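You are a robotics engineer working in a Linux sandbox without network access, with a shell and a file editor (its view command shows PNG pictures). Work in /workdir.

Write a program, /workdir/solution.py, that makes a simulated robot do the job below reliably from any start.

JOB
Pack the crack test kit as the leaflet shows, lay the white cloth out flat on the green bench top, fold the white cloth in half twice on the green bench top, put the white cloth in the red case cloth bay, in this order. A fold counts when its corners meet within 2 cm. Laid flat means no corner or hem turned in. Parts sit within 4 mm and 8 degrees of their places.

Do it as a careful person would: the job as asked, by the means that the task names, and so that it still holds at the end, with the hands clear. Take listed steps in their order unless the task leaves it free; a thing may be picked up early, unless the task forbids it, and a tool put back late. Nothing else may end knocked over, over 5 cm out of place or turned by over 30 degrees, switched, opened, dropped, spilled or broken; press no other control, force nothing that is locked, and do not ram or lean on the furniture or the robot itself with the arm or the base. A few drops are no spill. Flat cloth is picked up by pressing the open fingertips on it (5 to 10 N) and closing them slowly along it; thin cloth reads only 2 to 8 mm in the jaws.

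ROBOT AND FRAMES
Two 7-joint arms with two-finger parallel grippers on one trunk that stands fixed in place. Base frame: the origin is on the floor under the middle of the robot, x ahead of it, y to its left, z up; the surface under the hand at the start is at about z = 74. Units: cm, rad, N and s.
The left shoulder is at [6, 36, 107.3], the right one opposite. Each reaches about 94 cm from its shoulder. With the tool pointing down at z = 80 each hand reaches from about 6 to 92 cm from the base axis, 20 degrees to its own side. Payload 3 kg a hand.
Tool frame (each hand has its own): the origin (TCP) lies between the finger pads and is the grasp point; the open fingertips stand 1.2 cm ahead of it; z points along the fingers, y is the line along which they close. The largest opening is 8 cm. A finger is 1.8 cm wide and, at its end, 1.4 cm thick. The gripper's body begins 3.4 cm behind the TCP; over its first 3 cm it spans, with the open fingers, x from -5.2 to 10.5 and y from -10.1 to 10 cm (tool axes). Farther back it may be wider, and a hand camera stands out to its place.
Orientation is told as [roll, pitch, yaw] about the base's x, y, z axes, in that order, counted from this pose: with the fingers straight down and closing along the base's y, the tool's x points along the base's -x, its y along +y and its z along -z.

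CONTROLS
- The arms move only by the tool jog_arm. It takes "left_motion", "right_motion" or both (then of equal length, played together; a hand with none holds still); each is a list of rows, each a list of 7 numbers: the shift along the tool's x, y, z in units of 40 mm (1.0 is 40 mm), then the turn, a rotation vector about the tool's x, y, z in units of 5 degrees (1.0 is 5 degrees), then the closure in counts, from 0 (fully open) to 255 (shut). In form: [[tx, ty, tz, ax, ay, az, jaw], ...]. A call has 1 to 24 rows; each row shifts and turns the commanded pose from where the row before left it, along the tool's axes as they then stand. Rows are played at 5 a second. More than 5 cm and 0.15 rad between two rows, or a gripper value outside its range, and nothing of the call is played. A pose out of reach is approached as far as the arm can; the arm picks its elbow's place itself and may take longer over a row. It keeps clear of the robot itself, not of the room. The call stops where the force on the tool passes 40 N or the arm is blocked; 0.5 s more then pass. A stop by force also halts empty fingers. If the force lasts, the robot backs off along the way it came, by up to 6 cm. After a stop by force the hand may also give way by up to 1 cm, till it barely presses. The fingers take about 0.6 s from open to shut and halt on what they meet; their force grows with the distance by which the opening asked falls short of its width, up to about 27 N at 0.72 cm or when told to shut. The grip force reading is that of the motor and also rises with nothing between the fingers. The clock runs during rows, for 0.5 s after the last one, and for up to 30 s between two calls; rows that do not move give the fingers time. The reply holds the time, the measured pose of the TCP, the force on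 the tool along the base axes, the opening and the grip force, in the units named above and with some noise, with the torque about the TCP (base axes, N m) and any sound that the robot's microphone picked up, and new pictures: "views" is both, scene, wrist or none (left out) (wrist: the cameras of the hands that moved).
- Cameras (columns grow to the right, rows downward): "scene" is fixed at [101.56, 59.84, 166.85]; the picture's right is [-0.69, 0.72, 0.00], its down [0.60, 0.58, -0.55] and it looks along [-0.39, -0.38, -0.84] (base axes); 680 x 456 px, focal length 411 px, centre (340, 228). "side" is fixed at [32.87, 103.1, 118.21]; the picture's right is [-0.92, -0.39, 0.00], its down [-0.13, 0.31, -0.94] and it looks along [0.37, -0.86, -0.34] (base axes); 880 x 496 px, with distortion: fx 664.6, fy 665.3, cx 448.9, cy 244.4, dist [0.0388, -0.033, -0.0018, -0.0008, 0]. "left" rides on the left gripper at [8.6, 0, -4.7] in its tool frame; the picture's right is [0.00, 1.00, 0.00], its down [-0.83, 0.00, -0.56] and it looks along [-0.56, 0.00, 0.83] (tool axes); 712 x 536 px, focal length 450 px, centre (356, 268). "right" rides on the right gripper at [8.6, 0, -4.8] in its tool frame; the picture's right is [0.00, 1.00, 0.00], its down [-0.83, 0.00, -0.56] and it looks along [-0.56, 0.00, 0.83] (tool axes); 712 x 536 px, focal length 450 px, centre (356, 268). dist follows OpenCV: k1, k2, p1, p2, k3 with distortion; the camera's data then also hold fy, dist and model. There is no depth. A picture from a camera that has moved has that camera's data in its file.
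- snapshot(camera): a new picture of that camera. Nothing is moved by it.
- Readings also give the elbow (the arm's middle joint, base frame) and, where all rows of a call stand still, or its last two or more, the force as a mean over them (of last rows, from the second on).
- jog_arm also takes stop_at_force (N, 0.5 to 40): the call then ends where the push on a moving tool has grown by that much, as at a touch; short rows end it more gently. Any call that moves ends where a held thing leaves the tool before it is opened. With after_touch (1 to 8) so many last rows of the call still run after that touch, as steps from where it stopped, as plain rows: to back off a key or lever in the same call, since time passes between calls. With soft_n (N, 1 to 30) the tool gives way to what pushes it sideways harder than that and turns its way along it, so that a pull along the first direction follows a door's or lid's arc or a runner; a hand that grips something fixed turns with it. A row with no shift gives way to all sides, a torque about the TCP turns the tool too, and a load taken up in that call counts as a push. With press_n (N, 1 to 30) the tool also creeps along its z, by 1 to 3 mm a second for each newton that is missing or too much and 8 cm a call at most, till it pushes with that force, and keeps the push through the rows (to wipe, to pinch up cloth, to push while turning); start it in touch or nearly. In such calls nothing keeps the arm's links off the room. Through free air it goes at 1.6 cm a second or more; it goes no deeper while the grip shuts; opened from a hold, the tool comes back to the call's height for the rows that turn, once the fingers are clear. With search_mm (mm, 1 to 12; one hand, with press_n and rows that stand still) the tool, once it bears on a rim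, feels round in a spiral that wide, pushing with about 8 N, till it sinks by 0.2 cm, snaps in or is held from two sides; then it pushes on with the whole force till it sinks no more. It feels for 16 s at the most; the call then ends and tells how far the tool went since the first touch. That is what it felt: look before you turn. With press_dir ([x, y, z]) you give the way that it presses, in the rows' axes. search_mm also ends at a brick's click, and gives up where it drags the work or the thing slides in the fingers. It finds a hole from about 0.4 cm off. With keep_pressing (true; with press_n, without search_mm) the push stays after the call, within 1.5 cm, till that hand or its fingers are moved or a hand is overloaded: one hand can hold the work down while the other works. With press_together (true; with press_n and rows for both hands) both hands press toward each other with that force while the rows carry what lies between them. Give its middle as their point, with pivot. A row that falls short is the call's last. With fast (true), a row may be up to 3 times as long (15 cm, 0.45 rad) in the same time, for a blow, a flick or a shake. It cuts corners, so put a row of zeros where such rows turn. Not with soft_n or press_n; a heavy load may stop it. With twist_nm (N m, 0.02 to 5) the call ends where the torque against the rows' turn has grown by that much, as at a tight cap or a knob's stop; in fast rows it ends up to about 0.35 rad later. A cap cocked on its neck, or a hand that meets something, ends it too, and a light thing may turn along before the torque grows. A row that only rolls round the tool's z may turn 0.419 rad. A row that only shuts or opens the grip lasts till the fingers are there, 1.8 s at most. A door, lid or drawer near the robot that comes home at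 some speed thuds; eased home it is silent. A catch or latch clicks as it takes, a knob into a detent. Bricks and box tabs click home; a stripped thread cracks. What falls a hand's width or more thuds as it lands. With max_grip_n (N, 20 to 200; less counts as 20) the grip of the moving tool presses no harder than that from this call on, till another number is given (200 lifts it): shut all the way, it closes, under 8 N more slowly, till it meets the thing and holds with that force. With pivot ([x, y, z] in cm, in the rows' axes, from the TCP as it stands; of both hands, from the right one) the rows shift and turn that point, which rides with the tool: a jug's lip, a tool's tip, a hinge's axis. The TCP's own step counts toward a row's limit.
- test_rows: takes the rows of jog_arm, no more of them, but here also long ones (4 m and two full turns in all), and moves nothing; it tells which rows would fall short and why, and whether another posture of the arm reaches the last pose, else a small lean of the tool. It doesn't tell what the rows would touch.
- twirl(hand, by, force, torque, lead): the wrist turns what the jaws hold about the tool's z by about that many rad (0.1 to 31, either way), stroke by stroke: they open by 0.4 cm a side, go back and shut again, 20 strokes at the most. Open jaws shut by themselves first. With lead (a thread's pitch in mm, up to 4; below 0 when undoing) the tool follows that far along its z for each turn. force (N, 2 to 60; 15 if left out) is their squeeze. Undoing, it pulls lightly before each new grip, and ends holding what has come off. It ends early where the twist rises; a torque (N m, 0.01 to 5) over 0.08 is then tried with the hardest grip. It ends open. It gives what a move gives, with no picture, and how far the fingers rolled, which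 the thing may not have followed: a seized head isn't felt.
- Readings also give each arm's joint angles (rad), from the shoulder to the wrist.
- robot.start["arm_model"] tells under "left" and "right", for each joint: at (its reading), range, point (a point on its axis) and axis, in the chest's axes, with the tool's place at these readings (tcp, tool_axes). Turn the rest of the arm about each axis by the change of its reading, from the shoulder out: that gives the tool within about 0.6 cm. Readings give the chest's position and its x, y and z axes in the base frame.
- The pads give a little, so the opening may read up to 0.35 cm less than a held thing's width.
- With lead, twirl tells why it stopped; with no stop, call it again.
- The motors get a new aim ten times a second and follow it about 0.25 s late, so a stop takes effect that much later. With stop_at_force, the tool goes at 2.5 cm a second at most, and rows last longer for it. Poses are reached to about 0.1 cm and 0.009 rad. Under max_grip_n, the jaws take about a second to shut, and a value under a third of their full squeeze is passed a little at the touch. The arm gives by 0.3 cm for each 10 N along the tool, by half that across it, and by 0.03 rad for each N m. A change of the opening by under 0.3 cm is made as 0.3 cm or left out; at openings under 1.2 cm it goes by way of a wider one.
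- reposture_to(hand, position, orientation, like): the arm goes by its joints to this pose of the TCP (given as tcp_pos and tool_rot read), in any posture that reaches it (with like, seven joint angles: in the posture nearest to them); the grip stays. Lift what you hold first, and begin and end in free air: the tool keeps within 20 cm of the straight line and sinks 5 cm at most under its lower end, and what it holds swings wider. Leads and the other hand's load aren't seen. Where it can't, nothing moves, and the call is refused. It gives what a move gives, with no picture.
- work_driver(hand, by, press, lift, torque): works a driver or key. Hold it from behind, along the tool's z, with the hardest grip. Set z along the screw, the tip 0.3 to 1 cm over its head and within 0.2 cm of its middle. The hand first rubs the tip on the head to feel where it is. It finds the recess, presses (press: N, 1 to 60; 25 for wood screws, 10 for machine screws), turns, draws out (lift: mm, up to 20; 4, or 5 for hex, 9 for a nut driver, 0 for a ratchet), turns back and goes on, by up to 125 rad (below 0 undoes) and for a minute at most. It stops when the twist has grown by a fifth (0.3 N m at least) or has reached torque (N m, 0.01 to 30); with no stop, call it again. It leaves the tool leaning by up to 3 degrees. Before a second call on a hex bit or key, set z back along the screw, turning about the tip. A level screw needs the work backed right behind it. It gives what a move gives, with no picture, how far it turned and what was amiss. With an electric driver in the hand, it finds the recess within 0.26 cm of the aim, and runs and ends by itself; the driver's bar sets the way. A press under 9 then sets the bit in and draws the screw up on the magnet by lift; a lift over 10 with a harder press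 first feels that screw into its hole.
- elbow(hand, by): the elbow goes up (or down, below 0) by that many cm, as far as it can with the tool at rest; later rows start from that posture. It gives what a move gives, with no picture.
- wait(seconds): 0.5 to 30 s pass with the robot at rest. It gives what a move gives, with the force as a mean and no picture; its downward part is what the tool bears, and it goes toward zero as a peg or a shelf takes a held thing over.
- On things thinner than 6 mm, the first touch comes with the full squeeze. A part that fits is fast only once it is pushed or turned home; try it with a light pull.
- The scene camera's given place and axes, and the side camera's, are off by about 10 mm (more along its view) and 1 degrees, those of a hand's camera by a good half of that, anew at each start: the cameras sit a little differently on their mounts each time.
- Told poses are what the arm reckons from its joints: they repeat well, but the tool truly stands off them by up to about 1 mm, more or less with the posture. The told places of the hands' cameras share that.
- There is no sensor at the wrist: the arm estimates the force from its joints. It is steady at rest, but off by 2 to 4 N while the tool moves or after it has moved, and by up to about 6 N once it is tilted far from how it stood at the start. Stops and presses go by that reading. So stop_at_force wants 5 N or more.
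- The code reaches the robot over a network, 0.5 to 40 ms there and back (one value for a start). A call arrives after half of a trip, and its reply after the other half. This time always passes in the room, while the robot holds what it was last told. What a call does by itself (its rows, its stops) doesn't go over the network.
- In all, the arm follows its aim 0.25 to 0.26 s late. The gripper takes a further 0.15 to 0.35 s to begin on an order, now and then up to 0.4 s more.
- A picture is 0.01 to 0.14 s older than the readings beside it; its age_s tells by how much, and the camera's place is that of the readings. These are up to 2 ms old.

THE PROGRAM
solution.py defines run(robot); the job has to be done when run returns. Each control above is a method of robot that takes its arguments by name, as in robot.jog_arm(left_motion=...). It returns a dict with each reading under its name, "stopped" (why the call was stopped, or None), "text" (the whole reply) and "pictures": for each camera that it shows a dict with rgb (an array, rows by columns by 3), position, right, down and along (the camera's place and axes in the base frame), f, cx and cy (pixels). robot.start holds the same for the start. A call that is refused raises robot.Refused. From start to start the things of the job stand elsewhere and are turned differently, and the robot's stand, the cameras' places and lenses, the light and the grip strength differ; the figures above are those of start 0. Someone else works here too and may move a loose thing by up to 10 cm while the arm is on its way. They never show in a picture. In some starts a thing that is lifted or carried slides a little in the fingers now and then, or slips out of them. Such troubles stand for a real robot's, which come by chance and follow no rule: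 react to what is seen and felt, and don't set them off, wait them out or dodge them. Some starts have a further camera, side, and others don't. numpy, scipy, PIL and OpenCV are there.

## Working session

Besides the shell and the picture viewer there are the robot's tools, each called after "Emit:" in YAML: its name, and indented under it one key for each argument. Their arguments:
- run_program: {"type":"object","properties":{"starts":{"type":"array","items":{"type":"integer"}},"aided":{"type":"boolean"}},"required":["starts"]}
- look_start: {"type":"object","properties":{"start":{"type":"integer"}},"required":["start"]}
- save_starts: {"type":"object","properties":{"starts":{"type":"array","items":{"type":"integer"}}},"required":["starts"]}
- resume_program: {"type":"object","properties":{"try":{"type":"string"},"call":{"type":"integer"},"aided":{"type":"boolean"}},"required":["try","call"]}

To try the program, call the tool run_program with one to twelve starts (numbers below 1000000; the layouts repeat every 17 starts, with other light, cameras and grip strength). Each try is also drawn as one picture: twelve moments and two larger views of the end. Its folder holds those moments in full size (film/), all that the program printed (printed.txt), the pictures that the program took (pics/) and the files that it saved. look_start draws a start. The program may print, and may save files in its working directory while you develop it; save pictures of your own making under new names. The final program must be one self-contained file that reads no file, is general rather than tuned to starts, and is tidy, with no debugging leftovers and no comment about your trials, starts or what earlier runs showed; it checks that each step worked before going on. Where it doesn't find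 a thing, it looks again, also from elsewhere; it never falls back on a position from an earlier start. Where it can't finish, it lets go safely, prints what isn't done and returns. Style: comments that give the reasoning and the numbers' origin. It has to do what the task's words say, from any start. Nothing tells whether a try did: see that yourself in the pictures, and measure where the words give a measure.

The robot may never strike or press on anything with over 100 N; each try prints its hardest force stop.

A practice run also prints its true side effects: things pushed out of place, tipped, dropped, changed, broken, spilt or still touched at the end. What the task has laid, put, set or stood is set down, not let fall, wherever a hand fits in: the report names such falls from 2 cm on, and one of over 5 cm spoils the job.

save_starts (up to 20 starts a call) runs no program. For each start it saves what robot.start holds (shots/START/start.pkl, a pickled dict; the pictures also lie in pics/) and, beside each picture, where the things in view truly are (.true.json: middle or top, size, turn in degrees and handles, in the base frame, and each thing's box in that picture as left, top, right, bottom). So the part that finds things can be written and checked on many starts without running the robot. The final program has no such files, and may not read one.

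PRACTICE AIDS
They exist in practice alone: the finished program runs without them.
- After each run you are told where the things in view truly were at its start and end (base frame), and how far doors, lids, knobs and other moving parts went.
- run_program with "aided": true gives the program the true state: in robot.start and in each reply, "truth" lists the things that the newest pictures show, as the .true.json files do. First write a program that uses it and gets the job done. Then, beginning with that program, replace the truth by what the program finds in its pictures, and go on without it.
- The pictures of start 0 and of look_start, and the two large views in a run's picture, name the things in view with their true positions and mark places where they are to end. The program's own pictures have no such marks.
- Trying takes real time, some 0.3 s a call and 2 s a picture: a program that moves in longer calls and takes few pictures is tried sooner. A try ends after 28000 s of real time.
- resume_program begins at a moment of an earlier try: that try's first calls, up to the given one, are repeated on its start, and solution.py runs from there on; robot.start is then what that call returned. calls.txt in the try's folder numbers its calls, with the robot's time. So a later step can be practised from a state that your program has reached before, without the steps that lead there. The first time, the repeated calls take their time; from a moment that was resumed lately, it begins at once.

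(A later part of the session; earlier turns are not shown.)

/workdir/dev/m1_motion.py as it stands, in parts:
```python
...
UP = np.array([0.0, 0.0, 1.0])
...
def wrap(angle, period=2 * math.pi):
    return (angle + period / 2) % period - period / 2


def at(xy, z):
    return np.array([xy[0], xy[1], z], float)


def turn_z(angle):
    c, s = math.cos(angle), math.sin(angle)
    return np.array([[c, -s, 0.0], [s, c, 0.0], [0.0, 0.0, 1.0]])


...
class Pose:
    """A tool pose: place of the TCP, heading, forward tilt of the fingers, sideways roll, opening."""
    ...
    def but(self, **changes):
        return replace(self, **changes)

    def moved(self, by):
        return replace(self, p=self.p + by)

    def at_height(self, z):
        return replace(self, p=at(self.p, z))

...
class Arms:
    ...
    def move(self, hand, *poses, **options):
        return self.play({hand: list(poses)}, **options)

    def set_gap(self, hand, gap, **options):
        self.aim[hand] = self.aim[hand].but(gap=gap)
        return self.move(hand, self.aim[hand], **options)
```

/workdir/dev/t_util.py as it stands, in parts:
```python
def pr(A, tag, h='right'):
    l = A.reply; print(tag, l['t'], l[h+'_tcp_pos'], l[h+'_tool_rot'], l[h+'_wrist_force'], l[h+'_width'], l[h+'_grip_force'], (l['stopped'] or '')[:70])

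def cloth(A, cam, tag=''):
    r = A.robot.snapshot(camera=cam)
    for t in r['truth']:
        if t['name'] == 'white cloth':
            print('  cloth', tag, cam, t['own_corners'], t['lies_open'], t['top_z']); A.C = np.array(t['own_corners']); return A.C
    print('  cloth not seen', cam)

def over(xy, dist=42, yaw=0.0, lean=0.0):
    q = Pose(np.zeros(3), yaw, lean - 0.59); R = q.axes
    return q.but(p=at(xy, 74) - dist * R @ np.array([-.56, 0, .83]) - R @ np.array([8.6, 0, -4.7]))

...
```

View /workdir/view/a.png

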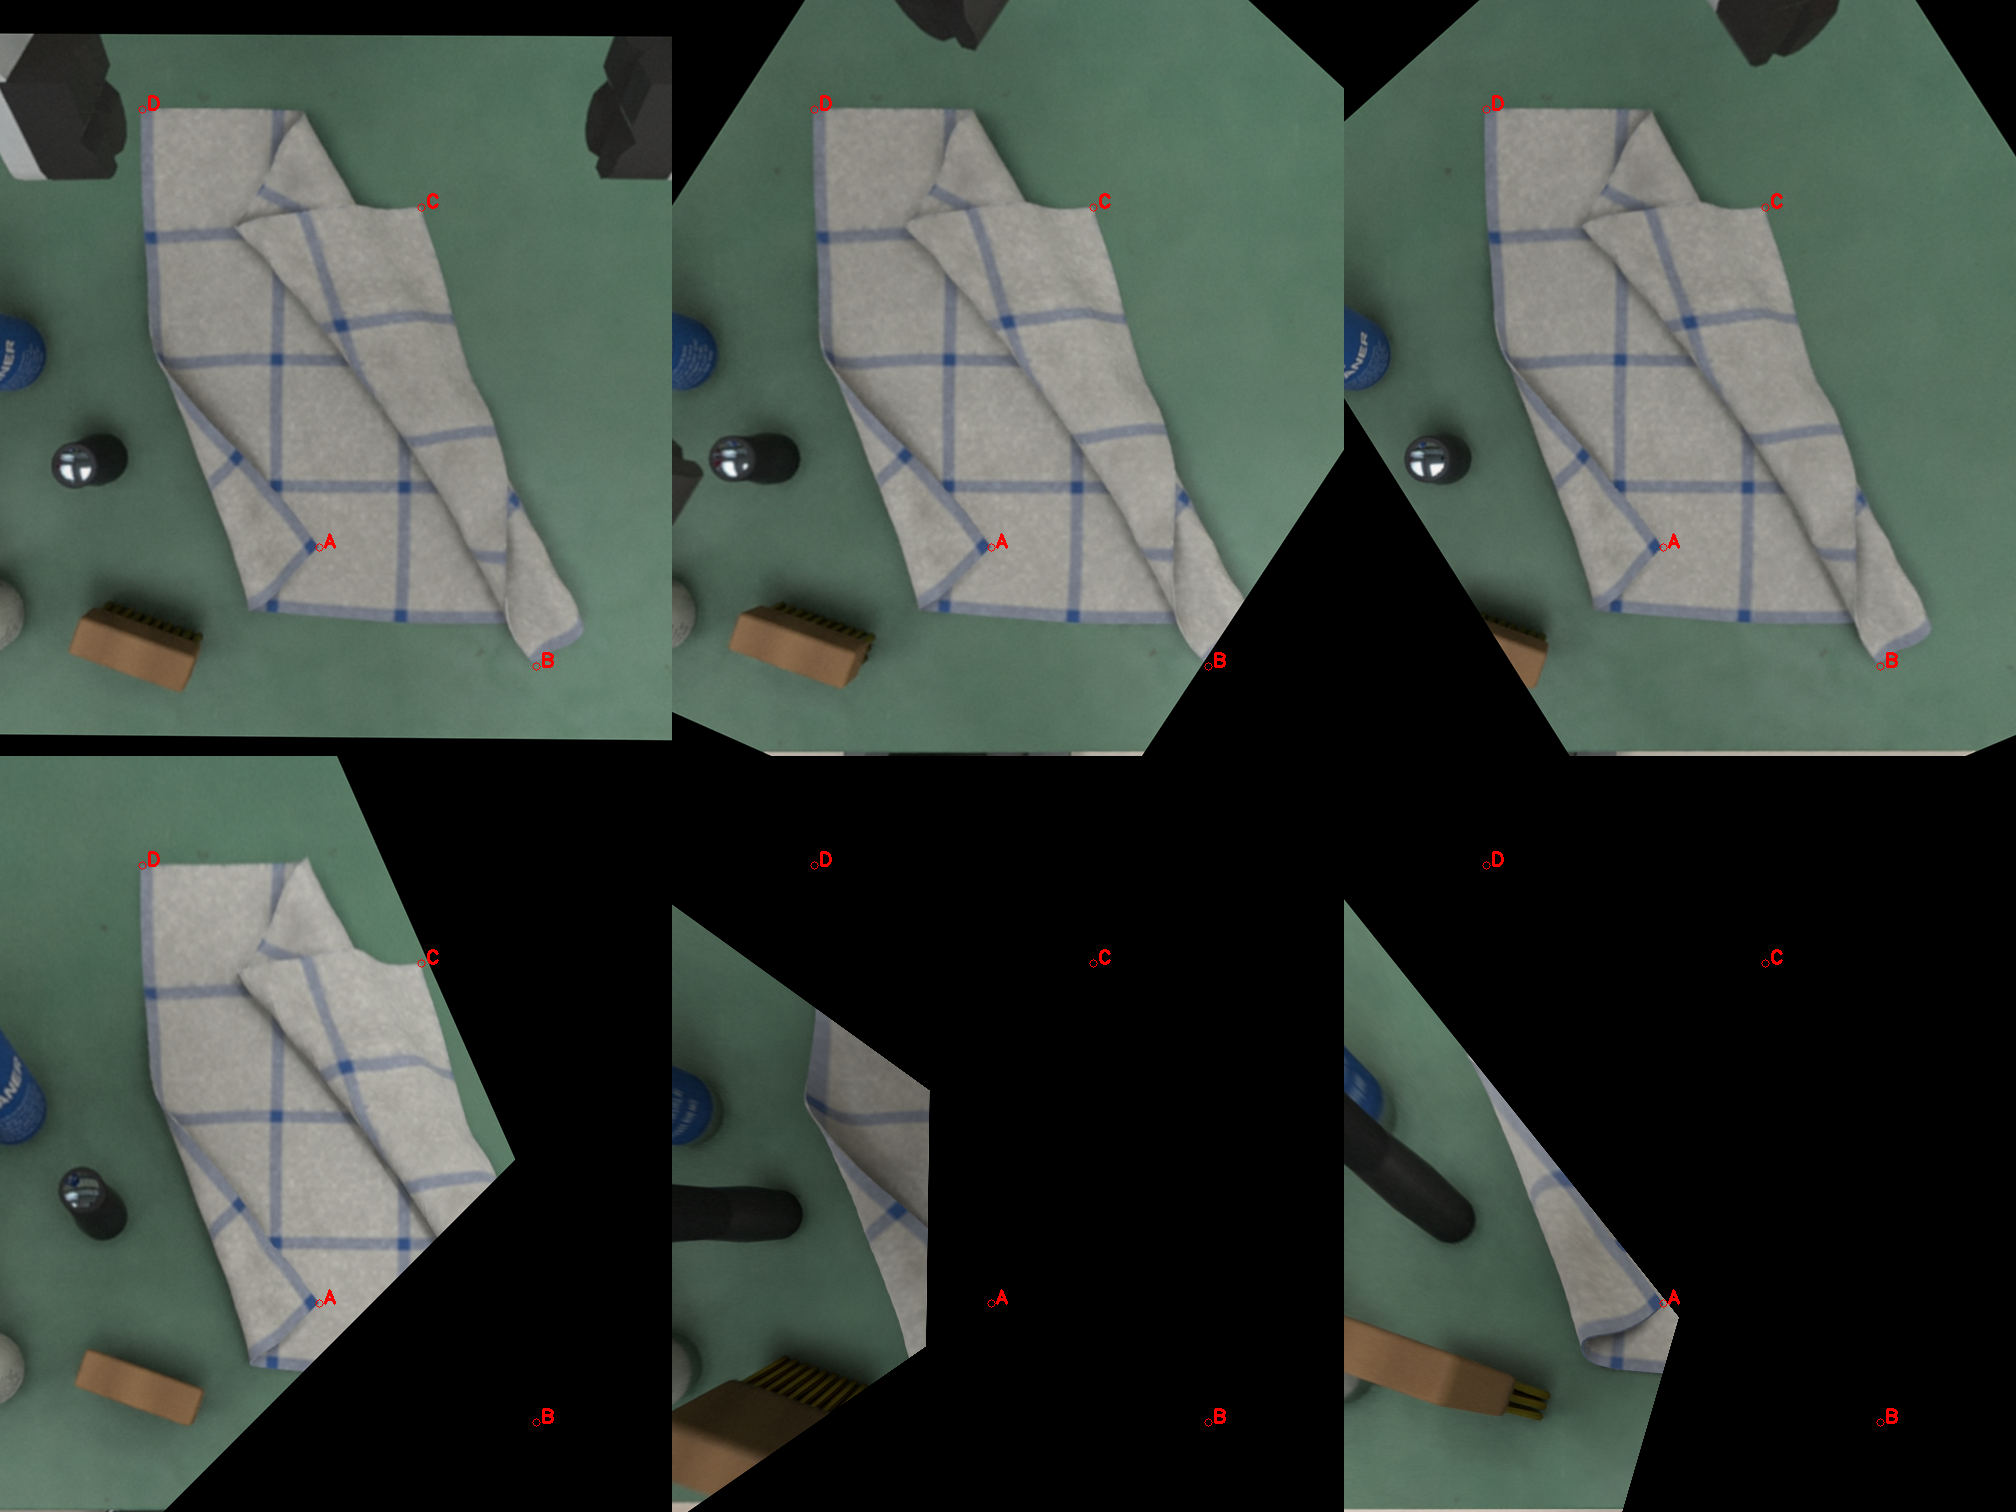

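```bash
cd /workdir
python3 - <<'E'
import pickle,json,numpy as np,glob
for s in range(17):
    T={}
    for f in sorted(glob.glob(f'shots/{s}/pics/*.true.json')):
        d=json.load(open(f)); d=d if isinstance(d,list) else d.get('things',d)
        for t in d: T.setdefault(t['name'],t)
    c=np.array(T['white cloth']['own_corners'])[:,:2] if 'white cloth' in T else None
    k=T['red case']['centre'][:2]
    if c is None: print(s,'none'); continue
    A,B,C,D=c
    print(s,'case',k,'near %.1f'%(k[0]-20.5),'A',A,'B',B,'C',C,'D',D,'dL(D) %.1f dR(D) %.1f dR(C) %.1f'%(np.hypot(*(D-[6,36])),np.hypot(*(D-[6,-36])),np.hypot(*(C-[6,-36]))), 'rel',(c.mean(0)-k).round(1))
E
```

```text
0 case [60.5, 35.0] near 40.0 A [ 53.1 -20. ] B [ 47.1 -36.6] C [ 78.  -23.4] D [82.1 -2.6] dL(D) 85.3 dR(D) 83.1 dR(C) 73.1 rel [  4.6 -55.6]
1 case [55.5, 25.0] near 35.0 A [ 45.  -31.4] B [ 34.5 -45.6] C [ 67.9 -41.7] D [ 77.8 -23. ] dL(D) 92.9 dR(D) 73.0 dR(C) 62.2 rel [  0.8 -60.4]
2 case [55.5, 30.0] near 35.0 A [ 48.9 -22.8] B [ 40.4 -38.3] C [ 73.2 -30.1] D [ 80.2 -10.2] dL(D) 87.4 dR(D) 78.6 dR(C) 67.5 rel [  5.2 -55.4]
3 case [50.5, 20.0] near 30.0 A [ 40.6 -33.9] B [ 32.3 -49.5] C [ 64.8 -41. ] D [ 71.9 -21. ] dL(D) 87.1 dR(D) 67.6 dR(C) 59.0 rel [  1.9 -56.4]
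4 case [55.5, 30.0] near 35.0 A [ 51.7 -26.7] B [ 41.2 -40.9] C [ 74.6 -37.3] D [ 84.5 -18.4] dL(D) 95.5 dR(D) 80.4 dR(C) 68.6 rel [  7.5 -60.8]
5 case [55.5, 35.0] near 35.0 A [ 48.9 -24.7] B [ 38.7 -38.7] C [ 72.  -34.5] D [ 81.5 -15.5] dL(D) 91.4 dR(D) 78.2 dR(C) 66.0 rel [  4.8 -63.4]
6 case [60.5, 35.0] near 40.0 A [ 50.6 -28.3] B [ 45.9 -45.3] C [ 75.9 -29.8] D [78.2 -8.7] dL(D) 84.9 dR(D) 77.2 dR(C) 70.2 rel [  2.2 -63. ]
7 case [55.5, 25.0] near 35.0 A [ 50.  -37.2] B [ 45.7 -54.3] C [ 75.2 -38.2] D [ 77.2 -17.1] dL(D) 88.8 dR(D) 73.7 dR(C) 69.2 rel [  6.5 -61.7]
8 case [65.5, 35.0] near 45.0 A [ 53.8 -20.7] B [ 46.1 -36.3] C [ 78.3 -26.7] D [84.5 -6.4] dL(D) 89.2 dR(D) 83.9 dR(C) 72.9 rel [  0.2 -57.5]
9 case [60.5, 35.0] near 40.0 A [ 50.7 -25.7] B [ 43.2 -41.7] C [ 75.2 -31.6] D [ 81.2 -11.2] dL(D) 88.8 dR(D) 79.2 dR(C) 69.3 rel [  2.1 -62.6]
10 case [50.5, 25.0] near 30.0 A [ 47.4 -29.9] B [ 34.4 -41.8] C [ 68.  -44.5] D [ 81.2 -28. ] dL(D) 98.7 dR(D) 75.6 dR(C) 62.6 rel [  7.2 -61. ]
11 case [60.5, 20.0] near 40.0 A [ 54.1 -34.5] B [ 44.9 -49.4] C [ 77.9 -43.1] D [ 86.2 -23.5] dL(D) 99.9 dR(D) 81.2 dR(C) 72.2 rel [  5.3 -57.6]
12 case [60.5, 35.0] near 40.0 A [ 50.8 -21.2] B [ 40.  -35.1] C [ 73.5 -32. ] D [ 83.8 -13.5] dL(D) 92.2 dR(D) 81.0 dR(C) 67.6 rel [  1.5 -60.4]
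13 case [50.5, 20.0] near 30.0 A [ 39.1 -35.7] B [ 31.2 -51.5] C [ 63.5 -42.4] D [ 70.1 -22.2] dL(D) 86.6 dR(D) 65.6 dR(C) 57.9 rel [  0.5 -58. ]
14 case [45.5, 35.0] near 25.0 A [ 40.  -21.6] B [ 32.4 -37.3] C [ 64.5 -27.2] D [70.5 -6.8] dL(D) 77.4 dR(D) 70.8 dR(C) 59.2 rel [  6.4 -58.2]
15 case [55.5, 40.0] near 35.0 A [ 48.9 -16.2] B [ 41. -32.] C [ 73.3 -22.6] D [79.7 -2.3] dL(D) 83.1 dR(D) 81.0 dR(C) 68.6 rel [  5.2 -58.3]
16 case [60.5, 30.0] near 40.0 A [ 52.7 -28.3] B [ 43.5 -43.4] C [ 76.5 -37. ] D [ 84.8 -17.4] dL(D) 95.2 dR(D) 81.0 dR(C) 70.5 rel [  3.9 -61.5]
```

```bash
cd /workdir && cat > dev/t1.py <<'E'
import time
def run(robot):
    t0 = time.time(); print('wall', time.strftime('%H:%M:%S'))
    A = Arms(robot); h = 'right'
    T = {t['name']: t for t in robot.start['truth']}
    c = np.array(T['white cloth']['own_corners'])[:, :2]
    A.move('left', Pose(np.array([40., 35, 108])))
    A.move(h, A.aim[h].at_height(106), over(c.mean(0) + [3, 0], 46)); c = cloth(A, h)[:, :2]
    th = wrap(math.atan2(*(c[3] - c[1])[::-1]) - math.atan2(28.1, 39.8)); R = turn_z(th)[:2, :2]
    def test(xy, yaw, tilt, gap, **k):
        g = Pose(at(xy, 76), yaw, tilt, gap=gap); ax = g.axes
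        z = 74 + 1.4 * math.cos(tilt) + .9 * abs(math.sin(tilt)); g = g.moved(-at(ax[:2, 2] * 1.3, 0))
        A.move(h, g.at_height(97), g.at_height(z + 2)); A.move(h, g.at_height(z + .2), step=.7); pr(A, 'above'); g = A.aim[h]
        pd = [float(v) for v in ax.T @ -UP]
        A.move(h, g, g, g, press_n=7, press_dir=pd); pr(A, 'pressed'); print(A.reply['right_moment']); robot.snapshot(camera=h); g = A.aim[h]
        A.move(h, *[g.but(gap=w) for w in np.arange(gap - .5, 1.2, -.5)], *[g.but(gap=0)] * 3, press_n=7, press_dir=pd, **k); pr(A, 'closed')
        A.move(h, A.aim[h].moved(UP * 3), step=1); pr(A, 'up'); A.move(h, A.aim[h], A.aim[h]); pr(A, 'up'); cloth(A, h)
        A.move(h, A.aim[h].at_height(z + .3), step=1); A.set_gap(h, gap); A.move(h, A.aim[h].at_height(97))
    e, n = R @ [-.958, -.288], R @ [-.288, .958]
    test(c[2] + 2.4 * e + 1.1 * n, math.atan2(*e[::-1]) % (2 * math.pi) - H, 0, 3, **({'max_grip_n': 30} if int(c[0, 0] * 10) % 2 else {}))
    print('maxgrip', int(c[0, 0] * 10) % 2)
    c = cloth(A, 'scene'); c = A.C[:, :2]
    test(c[3] + R @ [-1.3, -2.4], th, .4, 3)
    A.move(h, over(c.mean(0) + [3, 0], 46)); cloth(A, h)
    print('wall', time.strftime('%H:%M:%S'), time.time() - t0)
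E
cat dev/m1_motion.py dev/t_util.py dev/t1.py > solution.py
```

```text
(no output)
```

Emit:
run_program:
  starts: [0,1,3,5,6,7]
  aided: true

```text
start 0: the program ran to its end; ended at 38 s after 28 calls; force stops 0; side effects: none; picture: runs/011_start0/film.png
truly, at the start (base frame, cm): blue cleaner can middle [62.3, -3.9, 81.5], turned 177.0 degrees; red dye can middle [53.9, 6.2, 81.5], turned 50.0 degrees; white developer can middle [69.1, 4.5, 81.5], turned 162.0 degrees; inspection torch middle [83.4, 5.4, 79.6], turned -112.0 degrees; stand magnifier middle [79.1, 14.3, 76.3], turned 12.0 degrees; brass block brush middle [61.7, 12.3, 76.0], turned 2.0 degrees; white cloth middle [64.5, -20.3, 74.6], its own corners [[53.1, -20.0, 74.2], [47.1, -36.6, 74.1], [78.0, -23.4, 74.1], [82.1, -2.6, 74.1]], 54% lying open; green bench top top [70.5, 5.0, 74.0], turned -90.0 degrees; red case cloth bay top [55.9, 38.8, 74.4], turned -90.0 degrees; red case middle [60.5, 35.0, 76.4], turned -90.0 degrees
truly, at the end (base frame, cm): blue cleaner can middle [62.3, -3.9, 81.5], turned 177.0 degrees; red dye can middle [53.9, 6.2, 81.5], turned 50.0 degrees; white developer can middle [69.1, 4.5, 81.5], turned 162.0 degrees; inspection torch middle [83.4, 5.4, 79.6], turned -112.0 degrees; stand magnifier middle [79.1, 14.3, 76.3], turned 12.0 degrees; brass block brush middle [61.7, 12.3, 76.0], turned 2.0 degrees; white cloth middle [64.4, -20.5, 74.6], its own corners [[53.1, -19.9, 74.2], [47.1, -36.6, 74.1], [78.5, -24.1, 74.2], [82.2, -2.9, 74.1]], 55% lying open; green bench top top [70.5, 5.0, 74.0], turned -90.0 degrees; red case cloth bay top [55.9, 38.8, 74.4], turned -90.0 degrees; red case middle [60.5, 35.0, 76.4],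 turned -90.0 degrees
wall 07:35:44
  cloth  right [[53.1, -20.0, 74.2], [47.1, -36.6, 74.1], [78.0, -23.4, 74.1], [82.1, -2.6, 74.1]] 0.54 76.4
above 11.0 [75.61, -23.45, 75.64] [-0.084, 0.038, 2.018] [0.2, -0.3, 5.0] 2.99 0.1 
pressed 12.1 [75.63, -23.45, 75.63] [-0.081, 0.037, 2.018] [-1.0, -0.5, 8.1] 2.99 0.1 
[0.0, 0.11, 0.1]
closed 15.1 [75.66, -23.46, 75.49] [-0.077, 0.035, 2.017] [-0.2, 0.1, 7.3] 0.0 20.9 
up 16.2 [75.32, -23.51, 78.16] [-0.075, 0.035, 2.018] [0.2, -2.0, 0.2] 0.0 20.8 
up 17.1 [75.32, -23.49, 78.15] [-0.075, 0.035, 2.018] [0.2, -2.0, 0.4] 0.0 21.5 
  cloth  right [[53.1, -20.0, 74.2], [47.1, -36.6, 74.1], [79.2, -22.8, 74.1], [82.1, -2.7, 74.1]] 0.54 76.4
maxgrip 1
  cloth  scene [[53.1, -19.9, 74.2], [47.1, -36.6, 74.1], [78.5, -24.1, 74.2], [82.2, -2.9, 74.1]] 0.55 76.5
above 26.9 [82.64, -5.12, 81.58] [-0.003, -0.494, 0.155] [-0.6, 0.5, 0.0] 3.01 0.0 stopped in row 4 (right hand): the arm was blocked (forearm on somethi
pressed 28.0 [83.02, -4.9, 81.85] [0.004, -0.508, 0.152] [-0.5, 0.0, 0.2] 3.01 0.0 
[-0.19, -0.16, 0.06]
closed 28.9 [83.22, -4.74, 82.03] [0.016, -0.518, 0.145] [-0.8, 1.0, 0.6] 2.5 0.1 stopped in row 1 (right hand): the arm was blocked (forearm on somethi
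up 30.0 [82.81, -4.94, 84.79] [0.01, -0.512, 0.148] [-1.3, 1.6, 0.7] 3.01 0.0 
up 30.9 [82.82, -4.95, 84.78] [0.01, -0.512, 0.148] [-1.1, 1.5, 0.7] 3.01 0.1 
  cloth  right [[53.1, -19.9, 74.2], [47.1, -36.6, 74.1], [78.5, -24.1, 74.2], [82.2, -2.9, 74.1]] 0.55 76.5
  cloth  right [[53.1, -19.9, 74.2], [47.1, -36.6, 74.1], [78.5, -24.1, 74.2], [82.2, -2.9, 74.1]] 0.55 76.5
wall 07:37:02 77.30548071861267

start 1: the program ran to its end; ended at 37 s after 28 calls; force stops 0; side effects: none; picture: runs/011_start1/film.png
truly, at the start (base frame, cm): blue cleaner can middle [44.2, 1.9, 81.5], turned -177.0 degrees; red dye can middle [59.7, -5.0, 81.5], turned -22.0 degrees; white developer can middle [68.3, -8.5, 81.5], turned -19.0 degrees; inspection torch middle [53.0, -16.0, 79.6], turned 59.0 degrees; stand magnifier middle [66.2, 4.3, 76.3], turned -122.0 degrees; brass block brush middle [40.2, -16.1, 76.0], turned -31.0 degrees; white cloth middle [55.8, -35.0, 74.6], its own corners [[45.0, -31.4, 74.2], [34.5, -45.6, 74.1], [67.9, -41.7, 74.1], [77.8, -23.0, 74.1]], 54% lying open; green bench top top [65.5, -5.0, 74.0], turned -90.0 degrees; red case cloth bay top [50.9, 28.8, 74.4], turned -90.0 degrees; red case middle [55.5, 25.0, 76.4], turned -90.0 degrees; test kit leaflet middle [84.6, 33.9, 87.3], turned -90.0 degrees
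truly, at the end (base frame, cm): blue cleaner can middle [44.2, 1.9, 81.5], turned -177.0 degrees; red dye can middle [59.7, -5.0, 81.5], turned -22.0 degrees; white developer can middle [68.3, -8.5, 81.5], turned -19.0 degrees; inspection torch middle [53.0, -16.0, 79.6], turned 59.0 degrees; stand magnifier middle [66.2, 4.3, 76.3], turned -122.0 degrees; brass block brush middle [40.2, -16.1, 76.0], turned -31.0 degrees; white cloth middle [56.3, -34.8, 74.6], its own corners [[45.4, -30.6, 74.2], [34.9, -45.3, 74.1], [68.6, -42.0, 74.7], [77.8, -22.9, 74.1]], 54% lying open; green bench top top [65.5, -5.0, 74.0], turned -90.0 degrees; red case cloth bay top [50.9, 28.8, 74.4], turned -90.0 degrees; red case middle [55.5, 25.0, 76.4], turned -90.0 degrees
wall 07:35:44
  cloth  right [[45.0, -31.4, 74.2], [34.5, -45.6, 74.1], [67.9, -41.7, 74.1], [77.8, -23.0, 74.1]] 0.54 76.4
above 9.7 [65.39, -41.02, 75.61] [-0.002, 0.0, 1.73] [-0.4, 0.3, -1.3] 3.04 0.0 
pressed 10.8 [65.43, -41.05, 75.38] [-0.002, 0.0, 1.731] [-2.1, 1.6, 8.8] 3.04 0.4 
[0.03, 0.19, 0.14]
closed 13.2 [65.44, -41.04, 75.38] [-0.003, 0.002, 1.731] [0.1, -0.5, 6.4] 0.16 31.7 
up 14.3 [65.3, -41.05, 77.94] [0.0, 0.0, 1.731] [0.4, 0.6, -2.5] 0.16 31.6 
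up 15.2 [65.32, -41.07, 77.94] [0.0, 0.0, 1.731] [0.4, 0.6, -2.3] 0.16 31.7 
  cloth  right [[45.0, -31.4, 74.2], [34.7, -45.7, 74.2], [66.5, -41.9, 75.6], [77.8, -23.0, 74.1]] 0.53 77.9
maxgrip 0
  cloth  scene [[45.0, -31.4, 74.2], [34.7, -45.7, 74.1], [67.4, -42.3, 75.0], [77.8, -23.1, 74.1]] 0.54 76.9
above 25.0 [75.62, -25.2, 75.62] [0.002, -0.398, -0.132] [-0.9, 0.6, 3.1] 2.96 0.1 
pressed 26.1 [75.64, -25.2, 75.61] [0.002, -0.4, -0.132] [-0.4, 1.0, 6.0] 2.96 0.0 
[0.03, 0.13, 0.0]
closed 28.7 [75.72, -25.22, 75.61] [0.003, -0.408, -0.137] [-0.2, -0.2, 7.8] 0.18 32.0 
up 29.8 [75.62, -25.23, 78.12] [-0.003, -0.4, -0.134] [-0.6, -0.5, -1.8] 0.16 31.4 
up 30.7 [75.63, -25.23, 78.12] [-0.003, -0.401, -0.134] [-0.5, -0.5, -1.8] 0.16 31.6 
  cloth  right [[45.4, -30.6, 74.2], [34.9, -45.3, 74.2], [68.7, -42.0, 74.5], [76.7, -23.9, 76.3]] 0.53 76.9
  cloth  right [[45.4, -30.6, 74.2], [34.9, -45.3, 74.1], [68.6, -42.0, 74.7], [77.8, -22.9, 74.1]] 0.54 76.6
wall 07:37:21 96.46531915664673

start 3: the program ran to its end; ended at 42 s after 28 calls; force stops 0; side effects: none; picture: runs/011_start3/film.png
truly, at the start (base frame, cm): blue cleaner can middle [37.2, -11.1, 81.5], turned 73.0 degrees; red dye can middle [57.2, -3.4, 81.5], turned 30.0 degrees; white developer can middle [56.6, -12.1, 81.5], turned -7.0 degrees; inspection torch middle [71.7, -6.1, 79.6], turned 84.0 degrees; stand magnifier middle [49.1, -3.9, 76.3], turned -22.0 degrees; brass block brush middle [43.0, -17.3, 76.0], turned -88.0 degrees; white cloth middle [51.9, -35.9, 74.6], its own corners [[40.6, -33.9, 74.2], [32.3, -49.5, 74.1], [64.8, -41.0, 74.1], [71.9, -21.0, 74.1]], 54% lying open; green bench top top [60.5, -10.0, 74.0], turned -90.0 degrees; red case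 cloth bay top [45.9, 23.8, 74.4], turned -90.0 degrees; red case middle [50.5, 20.0, 76.4], turned -90.0 degrees; test kit leaflet middle [79.0, 28.4, 87.3], turned -90.0 degrees
truly, at the end (base frame, cm): blue cleaner can middle [37.2, -11.1, 81.5], turned 73.0 degrees; red dye can middle [57.2, -3.4, 81.5], turned 30.0 degrees; white developer can middle [56.6, -12.1, 81.5], turned -7.0 degrees; inspection torch middle [71.7, -6.1, 79.6], turned 84.0 degrees; stand magnifier middle [49.1, -3.9, 76.3], turned -22.0 degrees; brass block brush middle [43.0, -17.3, 76.0], turned -88.0 degrees; white cloth middle [52.4, -35.6, 74.6], its own corners [[41.1, -33.1, 74.2], [32.7, -48.9, 74.1], [65.6, -41.2, 74.9], [71.9, -20.9, 74.1]], 54% lying open; green bench top top [60.5, -10.0, 74.0], turned -90.0 degrees; red case cloth bay top [45.9, 23.8, 74.4], turned -90.0 degrees; red case middle [50.5, 20.0, 76.4], turned -90.0 degrees
wall 07:35:44
  cloth  right [[40.6, -33.9, 74.2], [32.3, -49.5, 74.1], [64.8, -41.0, 74.1], [71.9, -21.0, 74.1]] 0.54 76.5
above 9.9 [62.2, -40.6, 75.63] [-0.002, 0.004, 1.869] [-0.3, 1.8, -0.1] 3.01 0.1 
pressed 11.1 [62.28, -40.62, 75.4] [-0.002, 0.004, 1.869] [-2.3, 1.6, 8.8] 3.04 0.2 
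[-0.17, 0.01, 0.07]
closed 13.9 [62.3, -40.66, 75.41] [-0.003, 0.002, 1.869] [-0.4, 0.1, 6.7] 0.18 26.1 
up 15.0 [62.16, -40.69, 78.07] [-0.002, 0.0, 1.869] [0.1, 1.7, -0.3] 0.18 25.9 
up 16.0 [62.18, -40.67, 78.08] [-0.002, 0.0, 1.869] [0.0, 1.8, 0.0] 0.18 26.2 
  cloth  right [[40.7, -33.9, 74.2], [32.4, -49.5, 74.1], [63.4, -41.2, 75.7], [71.9, -21.1, 74.1]] 0.53 78.1
maxgrip 0
  cloth  scene [[40.7, -33.9, 74.2], [32.4, -49.5, 74.1], [64.4, -41.5, 75.1], [71.9, -21.1, 74.1]] 0.54 76.7
above 25.8 [70.08, -23.43, 75.65] [0.002, -0.403, 0.009] [-0.3, 0.9, 5.7] 2.97 0.1 
pressed 27.0 [70.07, -23.43, 75.64] [0.003, -0.405, 0.009] [0.1, 1.2, 7.4] 2.97 0.2 
[-0.12, 0.03, -0.11]
closed 33.2 [70.04, -23.44, 75.65] [0.002, -0.409, 0.01] [-0.6, 0.5, 7.1] 0.2 26.2 
up 34.3 [69.96, -23.48, 78.29] [0.0, -0.405, 0.01] [-0.7, 0.1, -1.0] 0.2 25.4 
up 35.2 [69.97, -23.47, 78.31] [0.0, -0.405, 0.01] [-0.6, 0.1, -0.6] 0.2 25.8 
  cloth  right [[41.1, -33.1, 74.2], [32.7, -48.9, 74.1], [65.7, -41.1, 74.5], [71.1, -21.9, 76.2]] 0.53 78.0
  cloth  right [[41.1, -33.1, 74.2], [32.7, -48.9, 74.1], [65.6, -41.2, 74.9], [71.9, -20.9, 74.1]] 0.54 76.5
wall 07:37:33 108.30974864959717

start 5: the program ran to its end; ended at 38 s after 28 calls; force stops 0; side effects: none; picture: runs/011_start5/film.png
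truly, at the start (base frame, cm): blue cleaner can middle [61.9, 8.2, 81.5], turned 164.0 degrees; red dye can middle [66.8, -1.0, 81.5], turned 25.0 degrees; white developer can middle [44.6, 1.7, 81.5], turned 43.0 degrees; inspection torch middle [54.7, 10.8, 79.6], turned -81.0 degrees; stand magnifier middle [38.5, 15.0, 76.3], turned -17.0 degrees; brass block brush middle [46.7, 11.2, 76.0], turned 71.0 degrees; white cloth middle [59.8, -27.9, 74.6], its own corners [[48.9, -24.7, 74.2], [38.7, -38.7, 74.1], [72.0, -34.5, 74.1], [81.5, -15.5, 74.1]], 53% lying open; green bench top top [65.5, 5.0, 74.0], turned -90.0 degrees; red case cloth bay top [50.9, 38.8, 74.4], turned -90.0 degrees; red case middle [55.5, 35.0, 76.4], turned -90.0 degrees; test kit leaflet middle [85.0, 34.4, 87.3], turned -89.0 degrees
truly, at the end (base frame, cm): blue cleaner can middle [61.9, 8.2, 81.5], turned 164.0 degrees; red dye can middle [66.8, -1.0, 81.5], turned 25.0 degrees; white developer can middle [44.6, 1.7, 81.5], turned 43.0 degrees; inspection torch middle [54.7, 10.8, 79.6], turned -81.0 degrees; stand magnifier middle [38.5, 15.0, 76.3], turned -17.0 degrees; brass block brush middle [46.7, 11.2, 76.0], turned 71.0 degrees; white cloth middle [61.2, -27.3, 74.6], its own corners [[49.9, -23.4, 74.2], [40.3, -38.5, 74.1], [74.5, -34.5, 74.1], [81.4, -14.5, 74.2]], 55% lying open; green bench top top [65.5, 5.0, 74.0], turned -90.0 degrees; red case cloth bay top [50.9, 38.8, 74.4], turned -90.0 degrees; red case middle [55.5, 35.0, 76.4], turned -90.0 degrees
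wall 07:35:47
  cloth  right [[48.9, -24.7, 74.2], [38.7, -38.7, 74.1], [72.0, -34.5, 74.1], [81.5, -15.5, 74.1]] 0.53 76.4
above 9.5 [69.48, -33.82, 75.62] [0.002, 0.002, 1.742] [0.7, 1.6, -0.3] 3.02 0.1 
pressed 10.6 [69.51, -33.84, 75.38] [0.0, 0.002, 1.742] [-1.9, 1.6, 8.1] 3.02 0.0 
[-0.17, -0.15, 0.09]
closed 13.8 [69.53, -33.86, 75.38] [-0.005, 0.004, 1.744] [0.4, 1.2, 5.8] 0.22 38.8 
up 15.0 [69.42, -33.88, 77.9] [-0.002, 0.002, 1.744] [0.5, 1.5, -0.7] 0.22 39.1 
up 15.9 [69.44, -33.86, 77.94] [-0.003, 0.002, 1.744] [0.6, 2.1, -0.8] 0.22 39.0 
  cloth  right [[48.9, -24.7, 74.2], [38.8, -38.7, 74.2], [70.3, -34.9, 75.3], [81.5, -15.5, 74.1]] 0.54 78.7
maxgrip 1
  cloth  scene [[48.9, -24.7, 74.2], [38.7, -38.8, 74.1], [72.8, -35.1, 74.1], [81.5, -15.6, 74.1]] 0.54 76.5
above 25.8 [79.36, -17.74, 75.63] [0.002, -0.401, -0.119] [1.0, 1.6, 3.5] 3.02 0.0 
pressed 26.9 [79.42, -17.71, 75.63] [0.003, -0.403, -0.118] [0.3, 1.5, 6.8] 3.02 0.0 
[-0.22, -0.02, 0.1]
closed 29.3 [79.44, -17.75, 75.64] [0.002, -0.409, -0.122] [0.4, 1.1, 6.0] 0.22 38.9 
up 30.4 [79.32, -17.78, 78.21] [-0.002, -0.405, -0.121] [1.3, 1.1, -0.8] 0.22 39.1 
up 31.4 [79.31, -17.77, 78.2] [-0.002, -0.405, -0.121] [1.2, 1.1, -0.6] 0.22 39.2 
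  cloth  right [[49.9, -23.4, 74.2], [40.3, -38.5, 74.1], [74.6, -34.4, 74.1], [80.1, -16.2, 75.4]] 0.53 78.0
  cloth  right [[49.9, -23.4, 74.2], [40.3, -38.5, 74.1], [74.5, -34.5, 74.1], [81.4, -14.5, 74.2]] 0.55 76.5
wall 07:37:27 99.69735169410706

start 6: the program ran to its end; ended at 40 s after 28 calls; force stops 0; side effects: none; picture: runs/011_start6/film.png
truly, at the start (base frame, cm): blue cleaner can middle [54.0, 9.9, 81.5], turned -49.0 degrees; red dye can middle [42.7, 7.0, 81.5], turned -95.0 degrees; white developer can middle [77.5, 7.0, 81.5], turned 131.0 degrees; inspection torch middle [63.5, 9.3, 79.6], turned -114.0 degrees; stand magnifier middle [58.0, 0.5, 76.3], turned 123.0 degrees; brass block brush middle [49.6, -3.9, 76.0], turned -47.0 degrees; white cloth middle [62.0, -27.8, 74.6], its own corners [[50.6, -28.3, 74.2], [45.9, -45.3, 74.1], [75.9, -29.8, 74.1], [78.2, -8.7, 74.1]], 54% lying open; green bench top top [70.5, 5.0, 74.0], turned -90.0 degrees; red case cloth bay top [55.9, 38.8, 74.4], turned -90.0 degrees; red case middle [60.5, 35.0, 76.4], turned -90.0 degrees; test kit leaflet middle [91.6, 41.2, 87.3], turned -92.0 degrees
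truly, at the end (base frame, cm): blue cleaner can middle [54.0, 9.9, 81.5], turned -49.0 degrees; red dye can middle [42.7, 7.0, 81.5], turned -95.0 degrees; white developer can middle [77.5, 7.0, 81.5], turned 131.0 degrees; inspection torch middle [63.5, 9.3, 79.6], turned -114.0 degrees; stand magnifier middle [58.0, 0.5, 76.3], turned 123.0 degrees; brass block brush middle [49.6, -3.9, 76.0], turned -47.0 degrees; white cloth middle [62.3, -27.6, 74.6], its own corners [[50.7, -27.7, 74.2], [46.0, -45.0, 74.1], [76.9, -29.9, 74.2], [78.6, -9.7, 74.1]], 55% lying open; green bench top top [70.5, 5.0, 74.0], turned -90.0 degrees; red case cloth bay top [55.9, 38.8, 74.4], turned -90.0 degrees; red case middle [60.5, 35.0, 76.4], turned -90.0 degrees
wall 07:35:45
  cloth  right [[50.6, -28.3, 74.2], [45.9, -45.3, 74.1], [75.9, -29.8, 74.1], [78.2, -8.7, 74.1]] 0.54 76.4
above 10.5 [73.44, -30.03, 75.54] [-0.036, 0.023, 2.1] [1.1, 0.7, 2.4] 3.0 0.0 
pressed 11.6 [73.48, -30.02, 75.51] [-0.033, 0.023, 2.099] [-0.9, 0.4, 7.8] 3.02 0.3 
[-0.01, 0.22, 0.04]
closed 14.4 [73.49, -30.07, 75.46] [-0.038, 0.023, 2.098] [-0.1, 1.0, 6.9] 0.0 25.5 
up 15.5 [73.31, -30.09, 78.1] [-0.038, 0.023, 2.098] [-0.4, -0.7, -0.9] 0.0 25.5 
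up 16.5 [73.31, -30.07, 78.08] [-0.038, 0.023, 2.098] [-0.7, -0.4, -0.9] 0.0 25.3 
  cloth  right [[50.6, -28.3, 74.2], [46.0, -45.2, 74.2], [77.1, -29.1, 74.2], [78.2, -8.8, 74.1]] 0.55 76.4
maxgrip 0
  cloth  scene [[50.6, -28.3, 74.2], [45.9, -45.3, 74.1], [76.4, -30.2, 74.2], [78.3, -9.0, 74.1]] 0.55 76.5
above 26.6 [77.18, -11.82, 75.78] [-0.007, -0.445, 0.234] [1.3, -0.9, 0.1] 3.0 0.1 
pressed 27.8 [77.24, -11.76, 75.72] [-0.005, -0.45, 0.234] [-0.7, -1.0, 7.8] 3.0 0.0 
[0.12, -0.12, 0.06]
closed 30.7 [77.29, -11.76, 75.74] [-0.016, -0.448, 0.241] [2.1, -0.4, 7.4] 0.17 32.2 
up 31.9 [77.04, -11.85, 78.26] [-0.007, -0.443, 0.237] [0.1, 0.2, -1.7] 0.17 32.6 
up 32.8 [77.05, -11.86, 78.25] [-0.007, -0.443, 0.237] [-0.1, 0.2, -1.5] 0.17 31.7 
  cloth  right [[50.7, -27.7, 74.2], [46.0, -45.0, 74.1], [76.9, -29.8, 74.1], [77.6, -10.3, 76.1]] 0.54 77.2
  cloth  right [[50.7, -27.7, 74.2], [46.0, -45.0, 74.1], [76.9, -29.9, 74.2], [78.6, -9.7, 74.1]] 0.55 76.5
wall 07:37:24 98.99074792861938

start 7: the program ran to its end; ended at 38 s after 28 calls; force stops 0; side effects: none; picture: runs/011_start7/film.png
truly, at the start (base frame, cm): blue cleaner can middle [54.9, -1.2, 81.5], turned 86.0 degrees; red dye can middle [69.6, -4.2, 81.5], turned 13.0 degrees; white developer can middle [69.9, 4.8, 81.5], turned 13.0 degrees; inspection torch middle [62.4, 0.1, 79.6], turned -160.0 degrees; stand magnifier middle [77.1, -6.0, 76.3], turned -165.0 degrees; brass block brush middle [45.8, 2.7, 76.0], turned -33.0 degrees; white cloth middle [61.4, -36.5, 74.6], its own corners [[50.0, -37.2, 74.2], [45.7, -54.3, 74.1], [75.2, -38.2, 74.1], [77.2, -17.1, 74.1]], 54% lying open; green bench top top [65.5, -5.0, 74.0], turned -90.0 degrees; red case cloth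 bay top [50.9, 28.8, 74.4], turned -90.0 degrees; red case middle [55.5, 25.0, 76.4], turned -90.0 degrees; test kit leaflet middle [83.9, 32.5, 87.3], turned -91.0 degrees
truly, at the end (base frame, cm): blue cleaner can middle [54.9, -1.2, 81.5], turned 86.0 degrees; red dye can middle [69.6, -4.2, 81.5], turned 13.0 degrees; white developer can middle [69.9, 4.8, 81.5], turned 13.0 degrees; inspection torch middle [62.4, 0.1, 79.6], turned -160.0 degrees; stand magnifier middle [77.1, -6.0, 76.3], turned -165.0 degrees; brass block brush middle [45.8, 2.7, 76.0], turned -33.0 degrees; white cloth middle [61.7, -36.1, 74.6], its own corners [[50.1, -36.3, 74.2], [45.9, -53.9, 74.1], [75.8, -38.2, 74.1], [77.1, -17.2, 74.1]], 55% lying open; green bench top top [65.5, -5.0, 74.0], turned -90.0 degrees; red case cloth bay top [50.9, 28.8, 74.4], turned -90.0 degrees; red case middle [55.5, 25.0, 76.4], turned -90.0 degrees
wall 07:35:45
  cloth  right [[50.0, -37.2, 74.2], [45.7, -54.3, 74.1], [75.2, -38.2, 74.1], [77.2, -17.1, 74.1]] 0.54 76.4
above 10.4 [72.73, -38.43, 75.55] [-0.014, 0.007, 2.117] [-0.6, -0.1, 0.1] 3.0 0.1 
pressed 11.5 [72.81, -38.46, 75.43] [-0.01, 0.009, 2.117] [-1.0, 0.2, 7.0] 3.0 0.5 
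[-0.14, 0.1, -0.09]
closed 13.9 [72.85, -38.47, 75.42] [-0.012, 0.01, 2.117] [-2.7, -1.4, 8.4] 0.15 31.7 
up 15.0 [72.66, -38.44, 77.95] [-0.012, 0.009, 2.117] [0.3, 0.2, -0.5] 0.15 32.2 
up 15.9 [72.67, -38.43, 77.96] [-0.012, 0.009, 2.117] [0.0, 0.2, -0.7] 0.15 32.3 
  cloth  right [[50.0, -37.2, 74.2], [45.9, -54.3, 74.1], [74.1, -38.7, 75.7], [77.2, -17.1, 74.1]] 0.53 77.9
maxgrip 0
  cloth  scene [[50.0, -37.2, 74.2], [45.8, -54.3, 74.1], [74.9, -38.8, 74.1], [77.2, -17.1, 74.1]] 0.53 76.9
above 25.8 [76.45, -19.8, 75.92] [-0.003, -0.417, 0.255] [-0.3, -0.9, 0.1] 2.97 0.1 
pressed 26.9 [76.45, -19.82, 75.64] [-0.004, -0.421, 0.255] [-1.8, 0.2, 6.3] 2.97 0.1 
[-0.22, -0.01, 0.12]
closed 28.8 [76.5, -19.78, 75.66] [-0.005, -0.417, 0.256] [-1.5, 0.6, 6.4] 0.18 32.0 
up 29.9 [76.4, -19.87, 78.24] [-0.005, -0.414, 0.256] [0.1, -0.3, -1.1] 0.18 32.4 
up 30.8 [76.4, -19.88, 78.21] [-0.005, -0.414, 0.256] [0.0, -0.3, -1.1] 0.18 32.4 
  cloth  right [[50.1, -36.5, 74.2], [45.9, -53.9, 74.1], [75.7, -38.2, 74.1], [76.4, -17.9, 76.4]] 0.53 77.1
  cloth  right [[50.1, -36.3, 74.2], [45.9, -53.9, 74.1], [75.8, -38.2, 74.1], [77.1, -17.2, 74.1]] 0.55 76.6
wall 07:37:37 112.25110197067261
```

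```bash
cd /workdir
ls runs/011_start0 runs/011_start0/*/; cat runs/011_start0/calls.txt | cut -c1-300; cat dev/base.py; python3 - <<'E'
import pickle,pprint
s=pickle.load(open('shots/0/start.pkl','rb')); pprint.pprint(s['arm_model'],width=200); print(s.keys())
E
```

```text
runs/011_start0:
calls.txt
film
film.png
pics
printed.txt
solution.py

runs/011_start0/film/:
00_0s.png
01_9s.png
02_9s.png
03_15s.png
04_21s.png
05_21s.png
06_21s.png
07_27s.png
08_33s.png
09_38s.png
10_38s.png
11_38s.png

runs/011_start0/pics/:
000_left.json
000_left.png
000_right.json
000_right.png
000_scene.json
000_scene.png
000_side.json
000_side.png
003_right.json
003_right.png
008_right.json
008_right.png
013_right.json
013_right.png
018_scene.json
018_scene.png
023_right.json
023_right.png
027_right.json
027_right.png
034_right.json
034_right.png
1 1.4 s jog_arm
2 4.2 s jog_arm
3 4.2 s snapshot
4 9.3 s jog_arm
5 11.0 s jog_arm
6 12.1 s jog_arm
7 12.1 s snapshot
8 15.1 s jog_arm
9 16.2 s jog_arm
10 17.1 s jog_arm
11 17.1 s snapshot
12 18.2 s jog_arm
13 19.3 s jog_arm
14 21.0 s jog_arm
15 21.1 s snapshot
16 25.7 s jog_arm
17 26.9 s jog_arm
18 28.0 s jog_arm
19 28.0 s snapshot
20 28.9 s jog_arm
21 30.0 s jog_arm
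22 30.9 s jog_arm
23 30.9 s snapshot
24 32.6 s jog_arm
25 33.4 s jog_arm
26 34.8 s jog_arm
27 37.7 s jog_arm
28 37.7 s snapshot
import math
import numpy as np
import cv2
from scipy.spatial.transform import Rotation as Rot

R0 = np.diag([-1.0, 1.0, -1.0])

def rpy(roll=0.0, pitch=0.0, yaw=0.0):
    return Rot.from_euler('xyz', [roll, pitch, yaw]).as_matrix() @ R0

def counts(width):
    return float(np.clip(255 * (1 - width / 8.0), 0, 255))

class Arms:
    def __init__(s, robot):
        s.r = robot
        s.last = robot.start
        s.jaw = {h: counts(s.last[h + '_width']) if s.last[h+'_width']<7.9 else 0 for h in ('left', 'right')}
        for h in s.jaw:
            if s.last[h+'_grip_force']>3: s.jaw[h]=255
    def pose(s, h):
        return np.array(s.last[h + '_tcp_pos'], float), rpy(*s.last[h + '_tool_rot'])
    def rows(s, h, path, step=4.0, turn=0.13):
        p, R = s.pose(h)
        out = []
        for w in path:
            q = np.array(w[0], float); Q = R if len(w) < 2 or w[1] is None else w[1]
            jaw = s.jaw[h] if len(w) < 3 else w[2]
            rv = Rot.from_matrix(R.T @ Q).as_rotvec()
            n = max(1, math.ceil(np.linalg.norm(q - p) / step), math.ceil(np.linalg.norm(rv) / turn))
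            d = (q - p) / n
            for i in range(n):
                out.append([*(R.T @ d / 4), *(np.degrees(rv / n) / 5), jaw])
                R = R @ Rot.from_rotvec(rv / n).as_matrix()
            p = q; s.jaw[h] = jaw
        return [[float(v) for v in r] for r in out]
    def go(s, h, path, step=4.0, turn=0.13, views=None, **kw):
        rows = s.rows(h, path, step, turn)
        for i in range(0, len(rows), 24):
            k = dict(kw)
            if views and i + 24 >= len(rows): k['views'] = views
            s.last = s.r.jog_arm(**{h + '_motion': rows[i:i + 24]}, **k)
            if s.last['stopped']:
                print('stopped', s.last['stopped']); break
        return s.last
{'left': {'at': [0.11449, -0.19199, 0.09791, 2.38447, 0.02321, 0.94702, 0.19775],
          'axis': [[0.0, 0.0, -1.0], [0.1142, 0.9935, 0.0], [0.1896, -0.0218, -0.9816], [0.2091, 0.9777, 0.0187], [-0.7967, 0.1593, 0.583], [0.1959, 0.9806, -0.0002], [-0.0013, 0.0005, 1.0]],
          'point': [[6.0, 36.0, 0.0], [6.0, 36.0, 0.0], [0.01, 36.69, 31.02], [7.92, 34.97, 32.59], [43.2, 27.72, 16.9], [43.2, 27.72, 16.9], [51.84, 25.99, 6.21]],
          'range': [[-2.86234, 2.86234], [-1.72788, 1.72788], [-2.86234, 2.86234], [0.10472, 3.03687], [-2.86234, 2.86234], [-0.57596, 3.12414], [-3.64774, 2.07694]],
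          'slides': [False, False, False, False, False, False, False],
          'tcp': [51.85, 25.99, -3.79],
          'tool_axes': [[-1.0, -0.0006, -0.0013], [-0.0006, 1.0, -0.0005], [0.0013, -0.0005, -1.0]]},
 'right': {'at': [0.16912, -0.06702, 0.08657, 2.30541, 0.0075, 0.90338, 0.2508],
           'axis': [[0.0, 0.0, 1.0], [-0.1683, 0.9857, 0.0], [-0.066, -0.0113, 0.9978], [-0.2527, 0.9675, -0.0058], [0.7606, 0.195, -0.6193], [-0.2483, 0.9687, 0.0001], [-0.0004, 0.0, -1.0]],
           'point': [[6.0, -36.0, 0.0], [6.0, -36.0, 0.0], [3.92, -36.36, 31.53], [11.88, -34.27, 32.08], [46.02, -25.46, 14.78], [46.02, -25.46, 14.78], [54.54, -23.27, 4.07]],
           'range': [[-2.86234, 2.86234], [-1.72788, 1.72788], [-2.86234, 2.86234], [0.10472, 3.03687], [-2.86234, 2.86234], [-0.57596, 3.12414], [-3.64774, 2.07694]],
           'slides': [False, False, False, False, False, False, False],
           'tcp': [54.53, -23.27, -5.93],
           'tool_axes': [[-1.0, -0.0001, 0.0004], [-0.0001, 1.0, 0.0], [-0.0004, 0.0, -1.0]]}}
dict_keys(['stopped', 'text', 't', 'left_tcp_pos', 'left_tool_rot', 'left_wrist_force', 'left_moment', 'left_width', 'left_grip_force', 'left_joint angles', 'left_elbow', 'right_tcp_pos', 'right_tool_rot', 'right_wrist_force', 'right_moment', 'right_width', 'right_grip_force', 'right_joint angles', 'right_elbow', 'chest position', 'chest axes', 'pictures', 'arm_model'])
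```

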